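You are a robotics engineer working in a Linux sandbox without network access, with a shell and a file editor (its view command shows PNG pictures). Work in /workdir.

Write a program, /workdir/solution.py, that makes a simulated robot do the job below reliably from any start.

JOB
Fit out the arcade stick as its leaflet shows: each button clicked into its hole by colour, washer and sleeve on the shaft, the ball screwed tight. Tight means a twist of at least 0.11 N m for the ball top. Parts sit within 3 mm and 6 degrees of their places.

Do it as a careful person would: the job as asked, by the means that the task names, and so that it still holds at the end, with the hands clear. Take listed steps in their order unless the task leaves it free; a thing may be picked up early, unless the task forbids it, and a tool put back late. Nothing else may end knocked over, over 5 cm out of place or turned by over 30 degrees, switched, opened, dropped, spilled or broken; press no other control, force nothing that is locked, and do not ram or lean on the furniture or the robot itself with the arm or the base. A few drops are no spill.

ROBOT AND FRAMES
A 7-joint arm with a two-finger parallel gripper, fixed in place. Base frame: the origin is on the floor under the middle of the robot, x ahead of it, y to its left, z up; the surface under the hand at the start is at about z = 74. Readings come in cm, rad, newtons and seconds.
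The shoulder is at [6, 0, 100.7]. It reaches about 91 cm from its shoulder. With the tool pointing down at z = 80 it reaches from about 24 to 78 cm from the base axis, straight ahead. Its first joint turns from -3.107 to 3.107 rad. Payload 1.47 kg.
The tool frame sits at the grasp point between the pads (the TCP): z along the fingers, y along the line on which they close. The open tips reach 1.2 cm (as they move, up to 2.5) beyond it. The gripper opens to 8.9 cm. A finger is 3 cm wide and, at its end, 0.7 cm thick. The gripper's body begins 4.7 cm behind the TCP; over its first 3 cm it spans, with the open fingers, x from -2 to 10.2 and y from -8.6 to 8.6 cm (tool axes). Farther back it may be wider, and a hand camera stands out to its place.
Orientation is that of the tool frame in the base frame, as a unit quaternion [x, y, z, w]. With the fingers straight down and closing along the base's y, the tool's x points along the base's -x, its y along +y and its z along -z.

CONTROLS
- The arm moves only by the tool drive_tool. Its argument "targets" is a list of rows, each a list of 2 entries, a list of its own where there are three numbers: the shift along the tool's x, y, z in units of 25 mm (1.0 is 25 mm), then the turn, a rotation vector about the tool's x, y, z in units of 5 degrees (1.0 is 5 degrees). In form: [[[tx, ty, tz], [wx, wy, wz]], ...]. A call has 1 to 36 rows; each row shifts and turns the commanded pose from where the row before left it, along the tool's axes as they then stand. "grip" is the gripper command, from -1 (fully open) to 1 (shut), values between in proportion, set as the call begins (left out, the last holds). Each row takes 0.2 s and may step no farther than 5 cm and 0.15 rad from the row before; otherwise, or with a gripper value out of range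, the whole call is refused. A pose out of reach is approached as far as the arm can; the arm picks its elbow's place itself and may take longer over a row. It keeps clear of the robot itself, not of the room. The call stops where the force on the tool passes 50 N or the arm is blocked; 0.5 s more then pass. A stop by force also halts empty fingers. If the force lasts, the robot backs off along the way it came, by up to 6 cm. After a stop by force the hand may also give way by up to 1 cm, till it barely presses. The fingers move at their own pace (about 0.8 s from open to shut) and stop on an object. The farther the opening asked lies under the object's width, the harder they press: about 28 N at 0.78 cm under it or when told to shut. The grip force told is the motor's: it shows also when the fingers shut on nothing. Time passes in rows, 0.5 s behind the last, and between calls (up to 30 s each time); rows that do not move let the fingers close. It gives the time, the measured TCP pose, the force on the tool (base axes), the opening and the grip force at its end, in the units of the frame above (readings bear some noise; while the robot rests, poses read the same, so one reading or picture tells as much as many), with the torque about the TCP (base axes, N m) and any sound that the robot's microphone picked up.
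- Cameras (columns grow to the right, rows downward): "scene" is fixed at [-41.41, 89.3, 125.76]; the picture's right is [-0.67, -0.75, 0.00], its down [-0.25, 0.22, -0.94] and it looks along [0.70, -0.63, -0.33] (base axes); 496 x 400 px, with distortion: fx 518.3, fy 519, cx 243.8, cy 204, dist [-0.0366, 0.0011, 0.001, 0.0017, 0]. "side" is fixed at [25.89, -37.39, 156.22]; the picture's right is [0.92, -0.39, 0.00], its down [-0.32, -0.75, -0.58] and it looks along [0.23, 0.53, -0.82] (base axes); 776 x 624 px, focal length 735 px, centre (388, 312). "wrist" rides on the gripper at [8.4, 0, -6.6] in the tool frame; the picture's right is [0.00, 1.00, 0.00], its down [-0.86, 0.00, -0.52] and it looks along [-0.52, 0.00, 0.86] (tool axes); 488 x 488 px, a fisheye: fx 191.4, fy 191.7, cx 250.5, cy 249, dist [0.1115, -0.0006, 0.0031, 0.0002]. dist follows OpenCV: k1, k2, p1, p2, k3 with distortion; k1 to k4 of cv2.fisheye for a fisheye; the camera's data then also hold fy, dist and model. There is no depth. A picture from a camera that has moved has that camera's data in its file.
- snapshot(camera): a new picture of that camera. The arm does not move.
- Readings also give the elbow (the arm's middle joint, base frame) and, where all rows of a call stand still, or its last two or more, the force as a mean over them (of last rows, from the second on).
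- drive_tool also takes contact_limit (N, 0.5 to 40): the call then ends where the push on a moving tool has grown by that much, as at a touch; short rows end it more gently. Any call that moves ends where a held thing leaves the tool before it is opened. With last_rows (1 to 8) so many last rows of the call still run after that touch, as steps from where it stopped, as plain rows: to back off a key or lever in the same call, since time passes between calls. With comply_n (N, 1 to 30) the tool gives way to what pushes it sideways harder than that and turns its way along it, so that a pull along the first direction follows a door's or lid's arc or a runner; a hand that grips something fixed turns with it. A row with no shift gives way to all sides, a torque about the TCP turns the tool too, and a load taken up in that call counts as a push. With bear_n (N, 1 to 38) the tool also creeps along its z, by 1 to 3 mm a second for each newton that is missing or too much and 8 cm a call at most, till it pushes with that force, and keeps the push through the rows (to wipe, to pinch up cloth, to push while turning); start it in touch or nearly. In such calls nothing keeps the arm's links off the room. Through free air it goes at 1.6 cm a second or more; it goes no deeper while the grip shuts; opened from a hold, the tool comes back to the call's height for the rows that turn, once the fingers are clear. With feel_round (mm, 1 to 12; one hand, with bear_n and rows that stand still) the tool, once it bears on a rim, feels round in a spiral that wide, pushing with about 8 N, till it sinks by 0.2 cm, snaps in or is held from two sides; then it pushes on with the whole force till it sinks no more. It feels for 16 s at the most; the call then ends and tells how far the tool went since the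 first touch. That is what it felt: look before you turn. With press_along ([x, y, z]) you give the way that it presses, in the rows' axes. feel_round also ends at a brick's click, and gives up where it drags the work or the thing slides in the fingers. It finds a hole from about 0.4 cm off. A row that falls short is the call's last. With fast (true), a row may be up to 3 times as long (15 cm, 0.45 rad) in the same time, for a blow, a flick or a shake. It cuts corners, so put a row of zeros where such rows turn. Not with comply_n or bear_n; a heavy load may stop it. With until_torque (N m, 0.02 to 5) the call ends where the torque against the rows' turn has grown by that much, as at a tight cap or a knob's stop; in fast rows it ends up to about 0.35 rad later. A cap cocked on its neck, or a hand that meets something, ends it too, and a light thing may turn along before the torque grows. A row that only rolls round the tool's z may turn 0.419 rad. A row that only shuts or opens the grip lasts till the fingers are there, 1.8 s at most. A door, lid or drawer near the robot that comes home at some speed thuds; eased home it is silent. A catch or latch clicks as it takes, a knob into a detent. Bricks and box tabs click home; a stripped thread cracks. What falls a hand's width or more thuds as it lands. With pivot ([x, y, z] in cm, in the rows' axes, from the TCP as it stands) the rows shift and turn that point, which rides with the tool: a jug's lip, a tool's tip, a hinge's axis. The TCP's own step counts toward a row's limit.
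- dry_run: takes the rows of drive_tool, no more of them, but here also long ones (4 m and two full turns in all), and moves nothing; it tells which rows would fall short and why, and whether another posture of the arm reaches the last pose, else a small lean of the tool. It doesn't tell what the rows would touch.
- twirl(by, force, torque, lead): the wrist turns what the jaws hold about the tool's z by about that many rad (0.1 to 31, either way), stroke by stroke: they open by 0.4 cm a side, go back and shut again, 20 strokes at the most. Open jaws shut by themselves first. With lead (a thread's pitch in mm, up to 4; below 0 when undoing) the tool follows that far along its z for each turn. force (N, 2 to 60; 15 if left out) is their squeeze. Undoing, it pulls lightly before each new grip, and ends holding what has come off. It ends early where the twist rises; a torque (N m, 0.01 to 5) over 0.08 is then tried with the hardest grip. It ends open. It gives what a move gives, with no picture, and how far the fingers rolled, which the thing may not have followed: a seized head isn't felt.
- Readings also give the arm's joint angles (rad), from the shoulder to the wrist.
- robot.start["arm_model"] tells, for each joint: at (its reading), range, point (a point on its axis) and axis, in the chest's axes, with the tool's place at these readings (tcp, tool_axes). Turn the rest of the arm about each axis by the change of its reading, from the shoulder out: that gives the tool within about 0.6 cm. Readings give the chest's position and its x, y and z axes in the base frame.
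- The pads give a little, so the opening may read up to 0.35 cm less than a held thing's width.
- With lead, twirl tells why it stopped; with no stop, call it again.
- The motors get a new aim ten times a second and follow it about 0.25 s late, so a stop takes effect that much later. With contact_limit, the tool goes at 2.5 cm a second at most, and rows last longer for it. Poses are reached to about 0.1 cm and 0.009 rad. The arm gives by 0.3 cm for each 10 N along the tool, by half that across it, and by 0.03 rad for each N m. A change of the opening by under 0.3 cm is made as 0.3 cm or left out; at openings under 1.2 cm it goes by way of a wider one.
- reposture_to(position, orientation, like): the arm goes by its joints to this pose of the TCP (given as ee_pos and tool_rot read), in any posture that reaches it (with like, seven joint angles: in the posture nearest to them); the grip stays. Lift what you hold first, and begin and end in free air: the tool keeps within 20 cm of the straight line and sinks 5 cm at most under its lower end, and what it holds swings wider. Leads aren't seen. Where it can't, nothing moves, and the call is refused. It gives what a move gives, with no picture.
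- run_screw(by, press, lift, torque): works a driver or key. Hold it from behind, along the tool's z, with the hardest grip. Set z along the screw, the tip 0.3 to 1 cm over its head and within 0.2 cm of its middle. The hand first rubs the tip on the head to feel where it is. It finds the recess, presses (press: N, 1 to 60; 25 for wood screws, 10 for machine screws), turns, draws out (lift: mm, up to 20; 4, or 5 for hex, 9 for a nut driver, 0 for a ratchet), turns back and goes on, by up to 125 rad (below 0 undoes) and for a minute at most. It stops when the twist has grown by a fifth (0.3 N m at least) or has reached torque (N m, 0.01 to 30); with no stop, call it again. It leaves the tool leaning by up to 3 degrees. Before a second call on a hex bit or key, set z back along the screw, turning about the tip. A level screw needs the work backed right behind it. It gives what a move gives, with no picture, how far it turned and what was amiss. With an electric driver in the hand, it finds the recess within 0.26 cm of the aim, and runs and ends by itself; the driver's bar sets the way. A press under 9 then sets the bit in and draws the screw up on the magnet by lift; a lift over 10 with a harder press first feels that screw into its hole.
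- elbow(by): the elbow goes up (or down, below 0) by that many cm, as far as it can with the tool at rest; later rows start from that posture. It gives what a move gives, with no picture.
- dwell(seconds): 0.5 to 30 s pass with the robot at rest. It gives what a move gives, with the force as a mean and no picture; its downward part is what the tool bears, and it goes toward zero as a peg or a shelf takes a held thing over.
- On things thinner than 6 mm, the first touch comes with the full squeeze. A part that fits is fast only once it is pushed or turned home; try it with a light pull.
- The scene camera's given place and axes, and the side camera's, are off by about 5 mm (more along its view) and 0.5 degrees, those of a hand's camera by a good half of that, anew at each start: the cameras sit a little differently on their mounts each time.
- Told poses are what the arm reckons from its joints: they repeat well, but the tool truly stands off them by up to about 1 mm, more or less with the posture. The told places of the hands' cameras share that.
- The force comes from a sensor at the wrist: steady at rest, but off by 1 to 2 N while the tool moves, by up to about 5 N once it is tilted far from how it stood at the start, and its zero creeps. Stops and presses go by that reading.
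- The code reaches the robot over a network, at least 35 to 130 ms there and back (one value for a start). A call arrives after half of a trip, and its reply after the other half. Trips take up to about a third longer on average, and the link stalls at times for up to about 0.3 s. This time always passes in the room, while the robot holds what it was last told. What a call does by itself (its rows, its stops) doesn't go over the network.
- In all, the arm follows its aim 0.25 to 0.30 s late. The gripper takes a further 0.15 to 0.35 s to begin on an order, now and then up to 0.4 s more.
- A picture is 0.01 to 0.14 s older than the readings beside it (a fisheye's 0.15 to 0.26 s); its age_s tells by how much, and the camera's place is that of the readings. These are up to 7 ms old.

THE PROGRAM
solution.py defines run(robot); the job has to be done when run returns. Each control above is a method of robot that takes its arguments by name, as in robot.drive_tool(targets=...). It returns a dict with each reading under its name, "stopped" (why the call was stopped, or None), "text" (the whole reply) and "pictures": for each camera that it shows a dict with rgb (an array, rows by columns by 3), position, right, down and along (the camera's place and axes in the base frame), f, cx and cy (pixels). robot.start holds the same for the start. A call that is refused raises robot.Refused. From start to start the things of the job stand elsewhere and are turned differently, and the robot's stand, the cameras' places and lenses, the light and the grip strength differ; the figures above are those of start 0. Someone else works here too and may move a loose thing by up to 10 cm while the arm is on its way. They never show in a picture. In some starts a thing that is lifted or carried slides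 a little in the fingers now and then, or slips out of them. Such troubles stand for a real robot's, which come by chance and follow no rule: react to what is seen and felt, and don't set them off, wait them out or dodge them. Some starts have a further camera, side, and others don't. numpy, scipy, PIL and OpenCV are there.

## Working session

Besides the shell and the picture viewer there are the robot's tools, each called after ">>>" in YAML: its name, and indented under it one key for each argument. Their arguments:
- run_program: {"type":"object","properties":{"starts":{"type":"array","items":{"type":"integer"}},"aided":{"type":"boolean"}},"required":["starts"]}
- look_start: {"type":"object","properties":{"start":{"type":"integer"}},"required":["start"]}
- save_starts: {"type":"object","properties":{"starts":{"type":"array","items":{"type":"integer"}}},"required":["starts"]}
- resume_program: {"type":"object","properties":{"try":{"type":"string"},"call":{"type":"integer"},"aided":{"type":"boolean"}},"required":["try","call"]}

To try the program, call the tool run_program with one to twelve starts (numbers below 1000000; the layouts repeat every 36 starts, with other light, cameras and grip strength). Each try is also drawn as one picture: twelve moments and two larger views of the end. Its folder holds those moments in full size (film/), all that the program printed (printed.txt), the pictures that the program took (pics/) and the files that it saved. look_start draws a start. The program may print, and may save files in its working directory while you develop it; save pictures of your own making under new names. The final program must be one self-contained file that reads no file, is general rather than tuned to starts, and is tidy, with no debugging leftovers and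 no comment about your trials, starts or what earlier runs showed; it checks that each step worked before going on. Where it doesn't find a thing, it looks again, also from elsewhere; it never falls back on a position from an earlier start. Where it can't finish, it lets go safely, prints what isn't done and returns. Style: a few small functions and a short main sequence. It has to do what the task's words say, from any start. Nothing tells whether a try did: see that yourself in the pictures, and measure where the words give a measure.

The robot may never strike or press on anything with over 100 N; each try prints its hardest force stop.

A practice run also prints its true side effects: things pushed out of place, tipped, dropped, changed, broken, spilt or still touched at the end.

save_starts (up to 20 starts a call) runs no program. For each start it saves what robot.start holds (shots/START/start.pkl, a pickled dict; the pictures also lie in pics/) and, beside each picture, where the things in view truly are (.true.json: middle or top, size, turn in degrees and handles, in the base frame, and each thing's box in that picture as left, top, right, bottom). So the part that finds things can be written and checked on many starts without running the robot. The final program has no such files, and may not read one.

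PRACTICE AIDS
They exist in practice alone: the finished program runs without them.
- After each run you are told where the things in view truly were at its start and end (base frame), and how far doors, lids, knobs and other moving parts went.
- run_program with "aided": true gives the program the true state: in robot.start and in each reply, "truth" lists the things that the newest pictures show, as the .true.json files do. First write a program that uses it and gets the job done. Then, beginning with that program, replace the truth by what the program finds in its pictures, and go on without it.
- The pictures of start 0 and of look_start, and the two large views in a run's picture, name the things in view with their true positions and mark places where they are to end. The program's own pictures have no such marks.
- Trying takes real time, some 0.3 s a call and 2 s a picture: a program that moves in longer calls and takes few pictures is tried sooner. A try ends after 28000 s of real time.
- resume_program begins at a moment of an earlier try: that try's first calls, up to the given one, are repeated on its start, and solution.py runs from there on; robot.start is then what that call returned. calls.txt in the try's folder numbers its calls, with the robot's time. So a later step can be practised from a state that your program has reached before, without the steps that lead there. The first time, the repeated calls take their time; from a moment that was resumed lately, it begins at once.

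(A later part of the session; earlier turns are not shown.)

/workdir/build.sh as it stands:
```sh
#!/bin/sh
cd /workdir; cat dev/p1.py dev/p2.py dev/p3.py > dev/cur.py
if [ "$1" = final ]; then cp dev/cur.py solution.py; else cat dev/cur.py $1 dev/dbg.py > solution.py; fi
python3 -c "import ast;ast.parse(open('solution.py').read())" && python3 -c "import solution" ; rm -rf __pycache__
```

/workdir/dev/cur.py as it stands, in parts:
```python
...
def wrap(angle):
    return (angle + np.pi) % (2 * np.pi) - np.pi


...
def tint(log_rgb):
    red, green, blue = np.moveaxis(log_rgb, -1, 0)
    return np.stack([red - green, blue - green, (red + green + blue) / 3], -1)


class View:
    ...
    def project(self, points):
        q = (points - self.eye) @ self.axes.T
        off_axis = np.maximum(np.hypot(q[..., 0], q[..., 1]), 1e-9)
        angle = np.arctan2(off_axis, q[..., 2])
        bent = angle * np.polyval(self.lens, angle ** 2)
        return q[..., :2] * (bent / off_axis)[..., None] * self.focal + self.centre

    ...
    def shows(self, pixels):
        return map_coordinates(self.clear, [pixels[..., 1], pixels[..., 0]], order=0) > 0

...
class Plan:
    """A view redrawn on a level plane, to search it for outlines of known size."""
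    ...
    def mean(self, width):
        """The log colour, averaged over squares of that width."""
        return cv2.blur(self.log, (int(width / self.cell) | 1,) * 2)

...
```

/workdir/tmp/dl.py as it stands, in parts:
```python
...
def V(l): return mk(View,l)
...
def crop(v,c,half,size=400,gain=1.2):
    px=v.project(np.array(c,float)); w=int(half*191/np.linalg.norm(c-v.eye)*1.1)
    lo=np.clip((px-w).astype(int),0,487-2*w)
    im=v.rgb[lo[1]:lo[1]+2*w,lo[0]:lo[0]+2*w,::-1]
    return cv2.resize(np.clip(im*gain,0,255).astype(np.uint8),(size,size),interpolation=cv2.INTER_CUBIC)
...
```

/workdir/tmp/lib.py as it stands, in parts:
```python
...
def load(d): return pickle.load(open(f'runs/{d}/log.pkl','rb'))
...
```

```bash
cd /workdir && cat dev/dbg.py; cat tmp/dl.py; cat tmp/lib.py; cat tmp/t20.py; cat tmp/t23.py; ls runs
```

```text
# ---- debug layer (development only)
import pickle, sys, traceback
LOG, NOTES, G = [], [], {}
def _note(*a): NOTES.append(f"{G['arm'].reply.get('time_s', 0):7.1f} #{G.get('n', 0)} " + ' '.join(str(np.round(x, 2).tolist()) if isinstance(x, (np.ndarray, float)) else str(x) for x in a))
def _stack(n=2): return [f.name for f in traceback.extract_stack()[:-n] if f.name[0] not in '<_'][-4:]
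_read = Arm.read
def read(self, reply):
    G['arm'] = self; G['n'] = G.get('n', -1) + 1; r = _read(self, reply)
    if reply.get('stopped') or reply.get('heard'): _note('   ', '/'.join(_stack()), self.p, 'open', self.opening, 'F', reply['wrist_force'], reply.get('heard'), str(reply.get('stopped'))[:150], reply.get('fingers rolled', ''))
    return r
Arm.read = read
def look(self):
    rep = self.robot.snapshot(camera="wrist"); pic = rep["pictures"]["wrist"]; G['n'] += 1
    c = G.get('case')
    LOG.append(dict(tag=_stack(1), pic=pic, p=self.p.copy(), axes=self.axes.copy(), opening=self.opening, mount=self.mount.copy(), truth=rep.get('truth') or [], t=self.reply['time_s'], n=G['n'],
        pose=c.pose.copy(), colour=c.colour, fitted=[(p.kind.name, p.centre) for p in c.parts], held=self.held and (self.held.kind.name, self.held.centre.copy(), self.held.axis.copy())))
    return View(pic, self)
Arm.look = look
_init = Case.__init__
def init(self): _init(self); G['case'] = self
Case.__init__ = init
def _fmt(r):
    if isinstance(r, Part): return f"{r.kind.name}{r.centre.round(2).tolist()}{r.axis.round(2).tolist()}s{r.score:.2f}"
    if isinstance(r, Grasp): return f"grasp rel{wrap(r.yaw - bearing(r.p)):.2f} t{r.tilt}"
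    if isinstance(r, tuple): return ' '.join(_fmt(x) for x in r)
    return ''
def _wrap(name, extra=None):
    f = globals()[name]
    def _g(*a, **k):
        try: r = f(*a, **k)
        except Failed as e: _note(name, 'RAISED', e); raise
        _note(name, f'v{len(LOG) - 1}', _fmt(r), *(extra(r, a) if extra else ())); return r
    globals()[name] = _g
_wrap('inspect'); _wrap('seen_in_hand'); _wrap('set_down'); _wrap('settled')
_wrap('calibrate', lambda r, a: (str(a[1].pose.round(3)), str(a[0].mount.round(4))))
_wrap('survey', lambda r, a: (len(r),))
_wrap('pick', lambda r, a: (_fmt(a[0].held), a[0].opening))
_wrap('insert', lambda r, a: (a[1].local(a[0].p + a[0].axes @ (a[0].held.centre + a[0].held.kind.shape.bottom * a[0].held.axis)) - [*a[2], a[3]], 'F', a[0].reply['wrist_force']))
_fe = fit_edges
def fit_edges(views, outline, place, start, spread, *a, **k):
    x, sh = _fe(views, outline, place, start, spread, *a, **k)
    if len(x) == 10 or len(x) == 4 and spread[2] < .1: _note('  case', f'v{len(LOG) - 1}', str((x - start)[:4].round(3)), sh)
    return x, sh
_run = run
def run(robot):
    try: _run(robot)
    finally:
        pickle.dump(LOG, open('log.pkl', 'wb')); open('notes.txt', 'w').write('\n'.join(NOTES) + '\n')
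from lib import *
import cur as M
from cur import *
NM={'red arcade button':RED,'yellow arcade button':YELLOW,'green arcade button':GREEN,'blue arcade button':BLUE,'small white button':WHITE,'dust washer':DUST_WASHER,'shaft sleeve':SHAFT_SLEEVE,'ball top':BALL_TOP}
KN={k.name:k for k in KINDS}
def V(l): return mk(View,l)
def C(l):
    c=Case(); c.pose=l['pose'].copy(); c.colour=l['colour']
    for n,p in l['fitted']: c.add(KN[n],tuple(p[:2]),p[2])
    return c
def crop(v,c,half,size=400,gain=1.2):
    px=v.project(np.array(c,float)); w=int(half*191/np.linalg.norm(c-v.eye)*1.1)
    lo=np.clip((px-w).astype(int),0,487-2*w)
    im=v.rgb[lo[1]:lo[1]+2*w,lo[0]:lo[0]+2*w,::-1]
    return cv2.resize(np.clip(im*gain,0,255).astype(np.uint8),(size,size),interpolation=cv2.INTER_CUBIC)
def heldtruth(l):
    T=[t for t in l['truth'] if NM.get(t['name']) is KN[l['held'][0]]]
    if not T: return None
    c=l['p']+l['axes']@l['held'][1]; t=min(T,key=lambda t:np.linalg.norm(c-t['centre']))
    k=KN[l['held'][0]].shape; off=(k.top+k.bottom)/2
    return (np.array(t['centre'])-UP*off-l['p'])@l['axes'],t['tilt']
import sys; sys.path[:0]=['dev','tmp']
import pickle, json, time, glob, numpy as np, cv2
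from mont import mont
np.set_printoptions(precision=3,suppress=True,linewidth=170)
class A: pass
def mk(View,l,mount=None):
    a=A(); a.p=l['p']; a.axes=l['axes']; a.opening=l['opening']; a.mount=l['mount'] if mount is None else mount
    return View(l['pic'],a)
def load(d): return pickle.load(open(f'runs/{d}/log.pkl','rb'))
def overlay(v,pts,tan,half=None,reach=2,scale=5,gain=1.3,size=None):
    px=v.project(pts); f,n,c=v.edges(pts,tan,reach)
    lo=np.maximum(px.min(0)-8,0).astype(int); hi=np.minimum(px.max(0)+8,487).astype(int)
    w=max(hi-lo); mid=(lo+hi)//2; lo=np.clip(mid-w//2,0,488-w); hi=lo+w
    if size: scale=size/w
    im=cv2.resize(np.clip(v.rgb[lo[1]:hi[1],lo[0]:hi[0],::-1]*gain,0,255).astype(np.uint8),None,fx=scale,fy=scale,interpolation=cv2.INTER_CUBIC)
    for q,g,k in zip(px,f,c):
        if k>0.027: cv2.circle(im,tuple(((g-lo+.5)*scale*4).astype(int).tolist()),5,(255,0,255),-1,cv2.LINE_AA,2)
        cv2.circle(im,tuple(((q-lo+.5)*scale*4).astype(int).tolist()),4,(0,255,0),-1,cv2.LINE_AA,2)
    return im
def show(M,v,part,size=330,gain=1.4):
    own=M.Rotation.align_vectors([part.axis],[M.UP])[0].as_matrix(); p,t=part.kind.outline((v.eye-part.centre)@own)
    return overlay(v,part.centre+p@own.T,t@own.T,size=size,gain=gain)
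from dl import *
for s in sys.argv[1:]:
  L=load(s)
  for i,l in enumerate(L):
    if l['held']:
        h=heldtruth(l); print(i,l['tag'][-1],l['held'][0][:6],l['held'][1].round(2),h and (h[0].round(2),h[1]),l['opening'],end=' | ' if l['tag'][-1]=='pick' else '\n')
from dl import *
for s in sys.argv[1:]:
  L=load(s); last={}
  for i,l in enumerate(L):
    for t in l['truth']:
        if 'centre' not in t: continue
        k=t['name']; c=np.array(t['centre']); P=last.setdefault(k,[])
        if any(np.linalg.norm(c-p)<.25 for p in P): continue
        if P and (c[2]<78 or 'case' in k or 'leaf' in k) and len(P)>=(2 if 'arcade button' in k or 'batt' in k else 1) and not (l['held'] and NM.get(k) is KN[l['held'][0]]): print(s,i,l['tag'][-3:-1],k,c,t['tilt'],'was',[p.tolist() for p in P if p[2]<79][-2:])
        P.append(c)
003_start0
004_start0
005_start0
006_start0
007_start1
007_start13
007_start2
008_start20
008_start4
008_start5
009_start5
```

View /workdir/start0/pics/000_side.png

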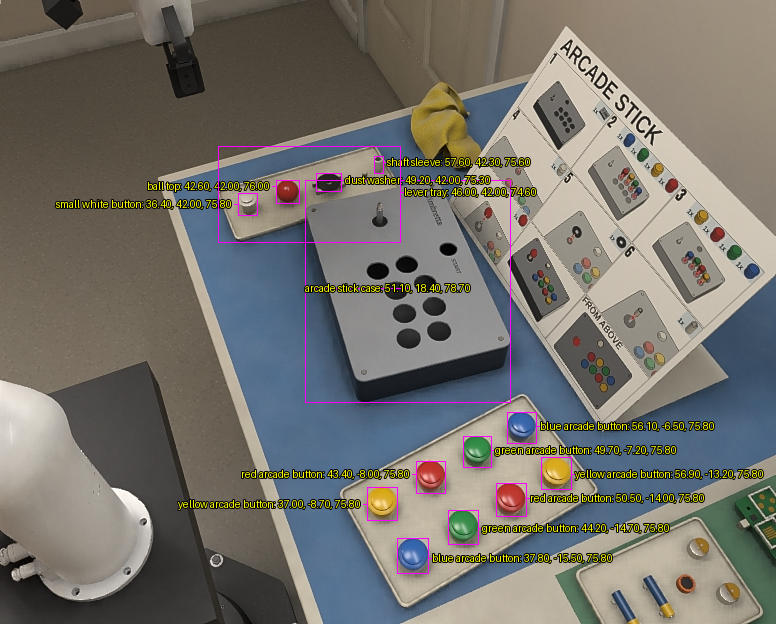

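```bash
cd /workdir && ls runs/008_start20 runs/008_start20/film | head -40; cat runs/008_start20/printed.txt; tail -60 runs/008_start20/notes.txt | cut -c1-220; cat tmp/lay.py; ls shots | head -50 | tr '\n' ' '
```

```text
runs/008_start20:
calls.txt
film
film.png
log.pkl
notes.txt
pics
printed.txt
solution.py

runs/008_start20/film:
00_0s.png
01_40s.png
02_74s.png
03_108s.png
04_137s.png
05_190s.png
06_240s.png
07_331s.png
08_416s.png
09_582s.png
10_691s.png
11_806s.png
Looking again: the dust washer was missed.
Looking again: the dust washer was missed.
Looking again: the dust washer was missed.
Looking again: something is in the way to the shaft sleeve.
Looking again: that is not the shaft sleeve.
Looking again: the shaft sleeve is not where it was.
Looking again: the shaft sleeve is out of reach.
Stopped: no shaft sleeve could be taken. Not fitted: shaft sleeve, ball top.
  459.0 #304 seen_in_hand v51 white button[-0.03, 0.03, 1.96][0.05, -0.0, -1.0]s0.88
  459.0 #304   case v51 [-0.011  0.073  0.001  0.003] [0.84]
  466.9 #309 insert v51  [-0.02, -0.01, -0.8] F [1.2, -0.6, -0.1]
  475.4 #314     install/fit_button/move/drive [55.25, 17.68, 83.18] open 0.0 F [-0.2, 0.1, 2.0] snap stopped in row 10: the force on the tool changed by as much as was asked; the commanded pose now lies on the row's lin
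  487.5 #322 settled v53 dust washer[49.11, 42.08, 75.34][-0.0, 0.0, 1.0]s0.69
  487.5 #322 settled v53 dust washer[49.09, 42.07, 75.29][-0.0, 0.0, 1.0]s0.82
  487.5 #322 settled v53 shaft sleeve[49.6, 42.5, 75.11][0.91, 0.42, -0.0]s0.49
  487.5 #322 inspect v53 dust washer[49.09, 42.07, 75.29][-0.0, 0.0, 1.0]s0.82 grasp rel-1.65 t0
  495.4 #327 pick RAISED the dust washer was missed
  505.7 #335   case v56 [-0.025 -0.11   0.    -0.   ] [0.92]
  507.7 #337   case v57 [0.071 0.137 0.001 0.002] [0.89]
  511.5 #341 survey v59  31
  536.7 #348 settled v61 dust washer[48.88, 41.85, 75.37][0.0, -0.0, 1.0]s0.79
  536.7 #348 settled v61 dust washer[48.87, 41.83, 75.29][0.0, -0.0, 1.0]s0.89
  536.7 #348 settled v61 shaft sleeve[49.36, 41.38, 75.11][-0.61, 0.79, 0.0]s0.47
  536.7 #348 inspect v61 dust washer[48.87, 41.83, 75.29][0.0, -0.0, 1.0]s0.89 grasp rel1.65 t0
  544.6 #352     pick/grip/rest/drive [48.96, 42.09, 77.9] open 2.83 F [0.3, -0.7, 1.8] None stopped in row 1: the held thing left the tool; the commanded pose is now the measured one 
  545.9 #353 pick RAISED the dust washer was missed
  555.6 #361   case v64 [-0.05  -0.166  0.    -0.003] [0.92]
  557.6 #363   case v65 [-0.012  0.093  0.     0.001] [0.96]
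  560.8 #367 survey v67  29
  585.6 #374 settled v69 dust washer[49.33, 42.61, 75.5][0.0, -0.0, 1.0]s0.72
  585.6 #374 settled v69 dust washer[49.33, 42.61, 75.29][0.0, -0.0, 1.0]s0.89
  585.6 #374 inspect v69 dust washer[49.33, 42.61, 75.29][0.0, -0.0, 1.0]s0.89 grasp rel1.95 t0
  593.4 #379 pick RAISED the dust washer was missed
  605.1 #387   case v72 [-0.052 -0.049  0.    -0.003] [0.88]
  607.2 #389   case v73 [0.022 0.03  0.001 0.004] [0.95]
  610.4 #393 survey v75  23
  635.2 #400 settled v77 dust washer[49.44, 42.73, 75.56][0.0, -0.0, 1.0]s0.75
  635.2 #400 settled v77 dust washer[49.44, 42.75, 75.29][0.0, -0.0, 1.0]s0.89
  635.2 #400 inspect v77 dust washer[49.44, 42.75, 75.29][0.0, -0.0, 1.0]s0.89 grasp rel2.10 t0
  641.6 #405 seen_in_hand v78 dust washer[0.04, -0.03, 1.88][-0.01, -0.0, -1.0]s0.88
  644.2 #407 pick v78  dust washer[0.04, -0.03, 2.06][-0.0, 0.0, -1.0]s0.89 3.72
  647.5 #410 seen_in_hand v79 dust washer[0.04, -0.04, 1.88][-0.03, 0.0, -1.0]s1.00
  647.5 #410   case v79 [ 0.058 -0.053  0.001  0.   ] [0.83]
  656.1 #414 insert v79  [-0.01, 0.01, -2.67] F [0.4, 0.4, 0.4]
  674.5 #423 settled v81 white button[53.65, 49.56, 74.81][-0.0, -0.13, -0.99]s0.42
  674.5 #423 settled v81 shaft sleeve[53.87, 49.65, 74.71][-0.55, 0.83, -0.0]s0.69
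  674.5 #423 inspect v81 shaft sleeve[53.87, 49.65, 74.71][-0.55, 0.83, -0.0]s0.69 grasp rel-1.78 t-0.5
  677.9 #425     fetch/pick/move/drive [54.35, 49.04, 78.01] open 2.39 F [0.1, 0.6, 1.4] None stopped in row 3: the force on the tool changed by as much as was asked; the commanded pose now lies on the row's line, as far
  677.9 #425 pick RAISED something is in the way to the shaft sleeve
  688.7 #433   case v84 [ 0.015 -0.105  0.    -0.002] [0.89]
  690.7 #435   case v85 [-0.082  0.189  0.     0.002] [0.94]
  693.7 #439 survey v87  30
  716.3 #445 settled v89 shaft sleeve[46.57, 8.39, 80.51][0.77, 0.64, -0.0]s0.42
  716.3 #445 inspect RAISED that is not the shaft sleeve
  716.3 #445 pick RAISED that is not the shaft sleeve
  725.2 #453   case v92 [-0.193  0.061  0.     0.008] [0.96]
  727.4 #455   case v93 [ 0.257 -0.105  0.    -0.009] [0.98]
  731.0 #459 survey v95  30
  748.9 #462 inspect RAISED the shaft sleeve is not where it was
  748.9 #462 pick RAISED the shaft sleeve is not where it was
  760.2 #469   case v99 [-0.063 -0.124  0.    -0.004] [0.9]
  762.3 #471   case v100 [-0.095  0.137  0.     0.004] [0.95]
  765.7 #475 survey v102  26
  779.8 #476 inspect RAISED the shaft sleeve is out of reach
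  779.8 #476 pick RAISED the shaft sleeve is out of reach
  786.6 #483   case v105 [ 0.137  0.076  0.001 -0.   ] [0.89]
  788.7 #485   case v106 [ 0.038 -0.023  0.     0.001] [0.92]
  792.4 #489 survey v108  28
import json,glob,numpy as np
def things(s):
    T={}
    for f in glob.glob(f'/workdir/shots/{s}/pics/*.true.json'):
        d=json.load(open(f))
        for o in (d if isinstance(d,list) else d['things']): T[(o['name'],tuple(o['centre']))]=o
    return list(T.values())
if __name__=='__main__':
  for s in range(36):
    T=things(s); g=lambda n:[o for o in T if o['name']==n]
    c=g('arcade stick case')[0]; b=np.arctan2(c['centre'][1],c['centre'][0]-6); a=np.radians(c['yaw'])
    if np.sin(b-a)<0: a+=np.pi
    R=np.array([[np.cos(a),-np.sin(a)],[np.sin(a),np.cos(a)]])
    loc=lambda o:((np.array(o['centre'][:2])-c['centre'][:2])@R).round(0).astype(int).tolist()
    r=lambda o:int(np.hypot(o['centre'][0]-6,o['centre'][1]))
    B=[o for o in T if 'arcade button' in o['name']]
    sl=g('shaft sleeve')
    print(s,r(c),int(c['yaw']),'btn',np.min([loc(o) for o in B],0),np.max([loc(o) for o in B],0),min(map(r,B)),max(map(r,B)),'wh',*[(loc(o),r(o)) for o in g('small white button')],'sl',*[(loc(o),r(o),o['centre'][2],o['tilt']) for o in sl])
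0 1 10 11 12 13 14 15 16 17 18 19 2 20 21 22 23 24 25 26 27 28 29 3 30 31 32 33 34 35 4 5 6 7 8 9 
```

```bash
cd /workdir && sed -n '322,330p;348,356p;374,382p;400,408p' runs/008_start20/calls.txt | cut -c1-260; echo; grep -n "washer" runs/008_start4/notes.txt | cut -c1-200 | head -30; python3 - <<'E'
import sys; sys.path[:0]=['tmp']
from dl import *
L=load('008_start20')
for i in (52,53,60,61,68,69,76,77,78,79):
    l=L[i]; print(i,l['tag'][-2:],l['p'],l['opening'],[(t['centre'],t['tilt']) for t in l['truth'] if t['name']=='dust washer'])
E
```

```text
322 487.6 s snapshot
323 489.5 s drive_tool
324 490.8 s drive_tool
325 491.9 s drive_tool
326 493.3 s drive_tool
327 495.4 s drive_tool
328 496.8 s drive_tool
329 498.2 s drive_tool
330 502.1 s drive_tool
348 536.8 s snapshot
349 539.5 s drive_tool
350 540.8 s drive_tool
351 542.0 s drive_tool
352 544.6 s drive_tool
353 545.9 s drive_tool
354 547.3 s drive_tool
355 548.5 s drive_tool
356 552.2 s drive_tool
374 585.7 s snapshot
375 587.6 s drive_tool
376 588.8 s drive_tool
377 590.1 s drive_tool
378 591.5 s drive_tool
379 593.4 s drive_tool
380 594.8 s drive_tool
381 596.1 s drive_tool
382 600.2 s drive_tool
400 635.3 s snapshot
401 637.1 s drive_tool
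402 638.4 s drive_tool
403 639.6 s drive_tool
404 641.6 s drive_tool
405 641.7 s snapshot
406 643.2 s drive_tool
407 644.2 s drive_tool
408 645.3 s drive_tool

116:  443.7 #298 settled v50 dust washer[8.53, 68.05, 75.19][0.0, -0.0, 1.0]s0.61
117:  443.7 #298 settled v50 dust washer[8.52, 68.01, 75.28][0.0, -0.0, 1.0]s0.68
118:  443.7 #298 inspect v50 dust washer[8.52, 68.01, 75.28][0.0, -0.0, 1.0]s0.68 grasp rel-2.40 t0
119:  451.1 #303 pick RAISED the dust washer was missed
123:  496.4 #324 settled v58 dust washer[8.87, 68.34, 75.39][0.0, 0.0, 1.0]s0.80
124:  496.4 #324 settled v58 dust washer[8.87, 68.35, 75.28][0.0, 0.0, 1.0]s0.90
127:  496.4 #324 inspect v58 dust washer[8.87, 68.35, 75.28][0.0, 0.0, 1.0]s0.90 grasp rel1.65 t0
128:  504.8 #329 pick RAISED the dust washer was missed
132:  544.1 #350 settled v66 dust washer[8.83, 68.11, 75.44][0.0, -0.0, 1.0]s0.53
133:  544.1 #350 settled v66 dust washer[8.83, 68.1, 75.28][0.0, 0.0, 1.0]s0.91
135:  544.1 #350 inspect v66 dust washer[8.83, 68.1, 75.28][0.0, 0.0, 1.0]s0.91 grasp rel1.65 t0
136:  552.0 #355 pick RAISED the dust washer was missed
140:  592.4 #376 settled v74 dust washer[8.98, 67.95, 75.38][-0.0, 0.0, 1.0]s0.78
141:  592.4 #376 settled v74 dust washer[8.97, 67.96, 75.28][0.0, 0.0, 1.0]s0.89
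143:  592.4 #376 inspect v74 dust washer[8.97, 67.96, 75.28][0.0, 0.0, 1.0]s0.89 grasp rel1.65 t0
144:  600.4 #381 pick RAISED the dust washer was missed
52 ['look_down', 'look'] [43.73 48.86 86.72] 4.81 [([49.2, 42.0, 75.3], 0)]
53 ['inspect', 'look'] [49.01 42.13 80.85] 4.81 [([49.2, 42.0, 75.3], 0)]
60 ['look_down', 'look'] [54.45 35.71 86.98] 4.83 [([48.9, 41.9, 75.3], 0)]
61 ['inspect', 'look'] [48.79 41.89 80.88] 4.83 [([48.9, 41.9, 75.3], 0)]
68 ['look_down', 'look'] [54.8  36.54 86.91] 4.83 [([49.4, 42.5, 75.3], 0)]
69 ['inspect', 'look'] [49.23 42.75 80.89] 4.83 [([49.4, 42.5, 75.3], 0)]
76 ['look_down', 'look'] [54.64 36.74 86.93] 4.83 [([49.5, 42.7, 75.3], 0)]
77 ['inspect', 'look'] [49.54 42.79 80.95] 4.83 [([49.5, 42.7, 75.3], 0)]
78 ['pick', 'look'] [49.47 42.73 77.35] 3.72 [([49.5, 42.7, 75.3], 0)]
79 ['look_down', 'look'] [56.32 22.2  87.24] 3.72 [([56.4, 22.1, 85.1], 0)]
```

```bash
cd /workdir && python3 - <<'E'
import sys; sys.path[:0]=['tmp']
from dl import *
ims=[]
for run,idx in (('008_start20',(52,53,60,61,76,77,78)),('008_start4',(49,50,57,58,74))):
  L=load(run)
  for i in idx:
    l=L[i]; c=[t['centre'] for t in l['truth'] if t['name']=='dust washer'][0]
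    ims.append(crop(V(l),np.array(c),5.5,330,1.3))
rows=[np.hstack(ims[i:i+4]) for i in range(0,12,4)]
cv2.imwrite('tmp/o.png',np.vstack(rows))
E
cat tmp/mont.py
```

```text
import cv2, numpy as np, sys
def mont(files, cols, w, out, labels=None):
    ims=[]
    for i,f in enumerate(files):
        im=cv2.imread(f) if isinstance(f,str) else f
        h=int(im.shape[0]*w/im.shape[1]); im=cv2.resize(im,(w,h),interpolation=cv2.INTER_AREA if w<im.shape[1] else cv2.INTER_CUBIC)
        cv2.putText(im,str(labels[i] if labels else i),(5,20),0,0.6,(0,255,255),2)
        ims.append(im)
    H=max(i.shape[0] for i in ims)
    ims=[cv2.copyMakeBorder(i,0,H-i.shape[0],0,0,0) for i in ims]
    while len(ims)%cols: ims.append(np.zeros_like(ims[0]))
    cv2.imwrite(out,np.vstack([np.hstack(ims[i:i+cols]) for i in range(0,len(ims),cols)]))
if __name__=='__main__':
    for k in range(4):
        r=list(range(9*k,9*k+9))
        mont([f'shots/{i}/pics/000_side.png' for i in r],3,660,f'tmp/side{k}.png',r)
    r=list(range(12))
    mont([f'shots/{i}/pics/000_wrist.png' for i in r],4,488,f'tmp/wr.png',r)
    mont([f'shots/{i}/pics/000_scene.png' for i in r],4,488,f'tmp/sc.png',r)
```

View /workdir/tmp/o.png

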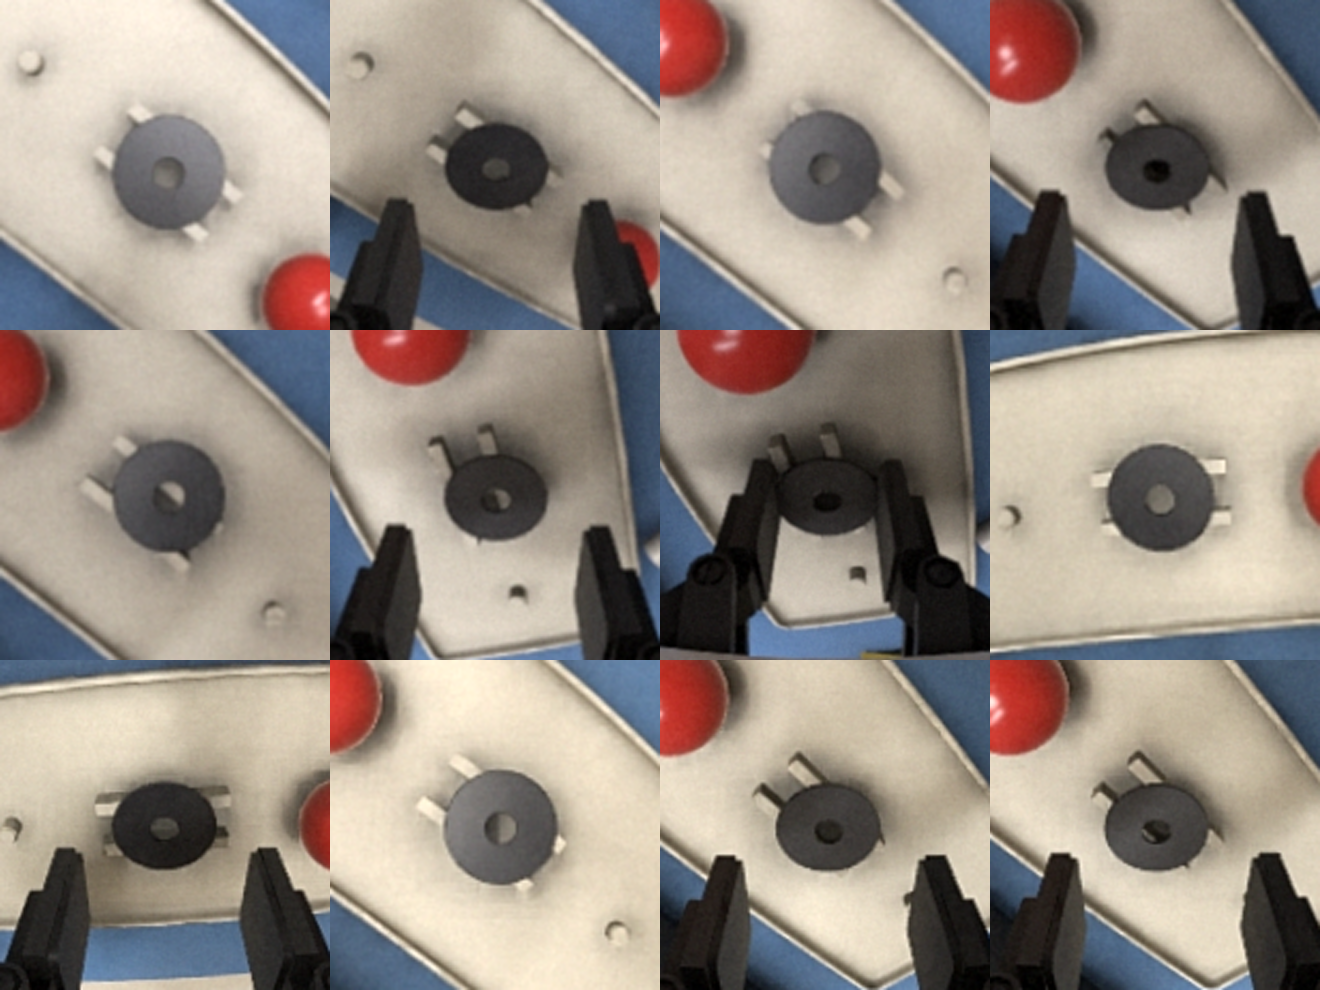

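```bash
cd /workdir && ./build.sh && python3 - <<'E'
import sys; sys.path[:0]=['tmp']
from dl import *
for run in ('008_start20','008_start4','008_start5','007_start1','007_start2','007_start13'):
  L=load(run)
  out=[]; ts=[]
  for i,l in enumerate(L):
    T={t['name']:t for t in l['truth']}
    if l.get('colour') is None: continue
    v=V(l)
    if 'dust washer' in T and 'ball top' in T and not l.get('held'):
      c=np.array(T['dust washer']['centre']); b=np.array(T['ball top']['centre'])
      if np.hypot(*(v.eye-c)[:2])<3 and c[2]<76:
        plan=Plan(v,c,7,0.1); near=np.linalg.norm(plan.points-c,axis=2)<6.5
        g=plan.field[near].mean()
        out.append((i,round(float(np.degrees(wrap(np.angle(g)-2*np.arctan2(*(c-b)[1::-1])-np.pi))/2),1),round(abs(g),3)))
    if 'shaft sleeve' in T and not l.get('held'):
      c=np.array(T['shaft sleeve']['centre'])
      if np.hypot(*(v.eye-c)[:2])<12 and c[2]<77 and v.shows(v.project(c[None]))[0]:
        plan=Plan(v,np.r_[c[:2],75.9 if T['shaft sleeve']['tilt']<10 else c[2]],2,0.1)
        ts.append(tint(plan.mean(1.05)[20,20]-l['colour']).round(2).tolist())
  print(run,out,ts[:4])
E
```

```text
008_start20 [(52, 0.1, np.float32(0.157)), (60, -0.8, np.float32(0.155)), (68, -6.2, np.float32(0.145)), (76, -6.0, np.float32(0.142))] [[0.019999999552965164, -0.07000000029802322, 0.12999999523162842], [0.019999999552965164, -0.05999999865889549, 0.3400000035762787], [0.019999999552965164, -0.07000000029802322, 0.1599999964237213], [0.009999999776482582, -0.05999999865889549, 0.20000000298023224]]
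008_start4 [(7, -2.2, np.float32(0.12)), (57, -3.8, np.float32(0.143)), (60, -2.6, np.float32(0.119)), (65, -1.6, np.float32(0.145)), (73, 0.8, np.float32(0.137))] [[0.029999999329447746, -0.07000000029802322, 0.1899999976158142], [0.029999999329447746, -0.07000000029802322, 0.11999999731779099], [0.019999999552965164, -0.05999999865889549, -0.029999999329447746], [0.019999999552965164, -0.07000000029802322, 0.30000001192092896]]
008_start5 [(7, -3.0, np.float32(0.123)), (57, -2.6, np.float32(0.171)), (65, -1.2, np.float32(0.151)), (68, -5.4, np.float32(0.13)), (73, -2.9, np.float32(0.15))] [[0.009999999776482582, -0.029999999329447746, -0.6899999976158142], [0.029999999329447746, -0.07000000029802322, -0.33000001311302185], [0.009999999776482582, -0.05000000074505806, -0.5699999928474426], [0.029999999329447746, -0.07000000029802322, -0.5099999904632568]]
007_start1 [] []
007_start2 [] []
007_start13 [] []
```

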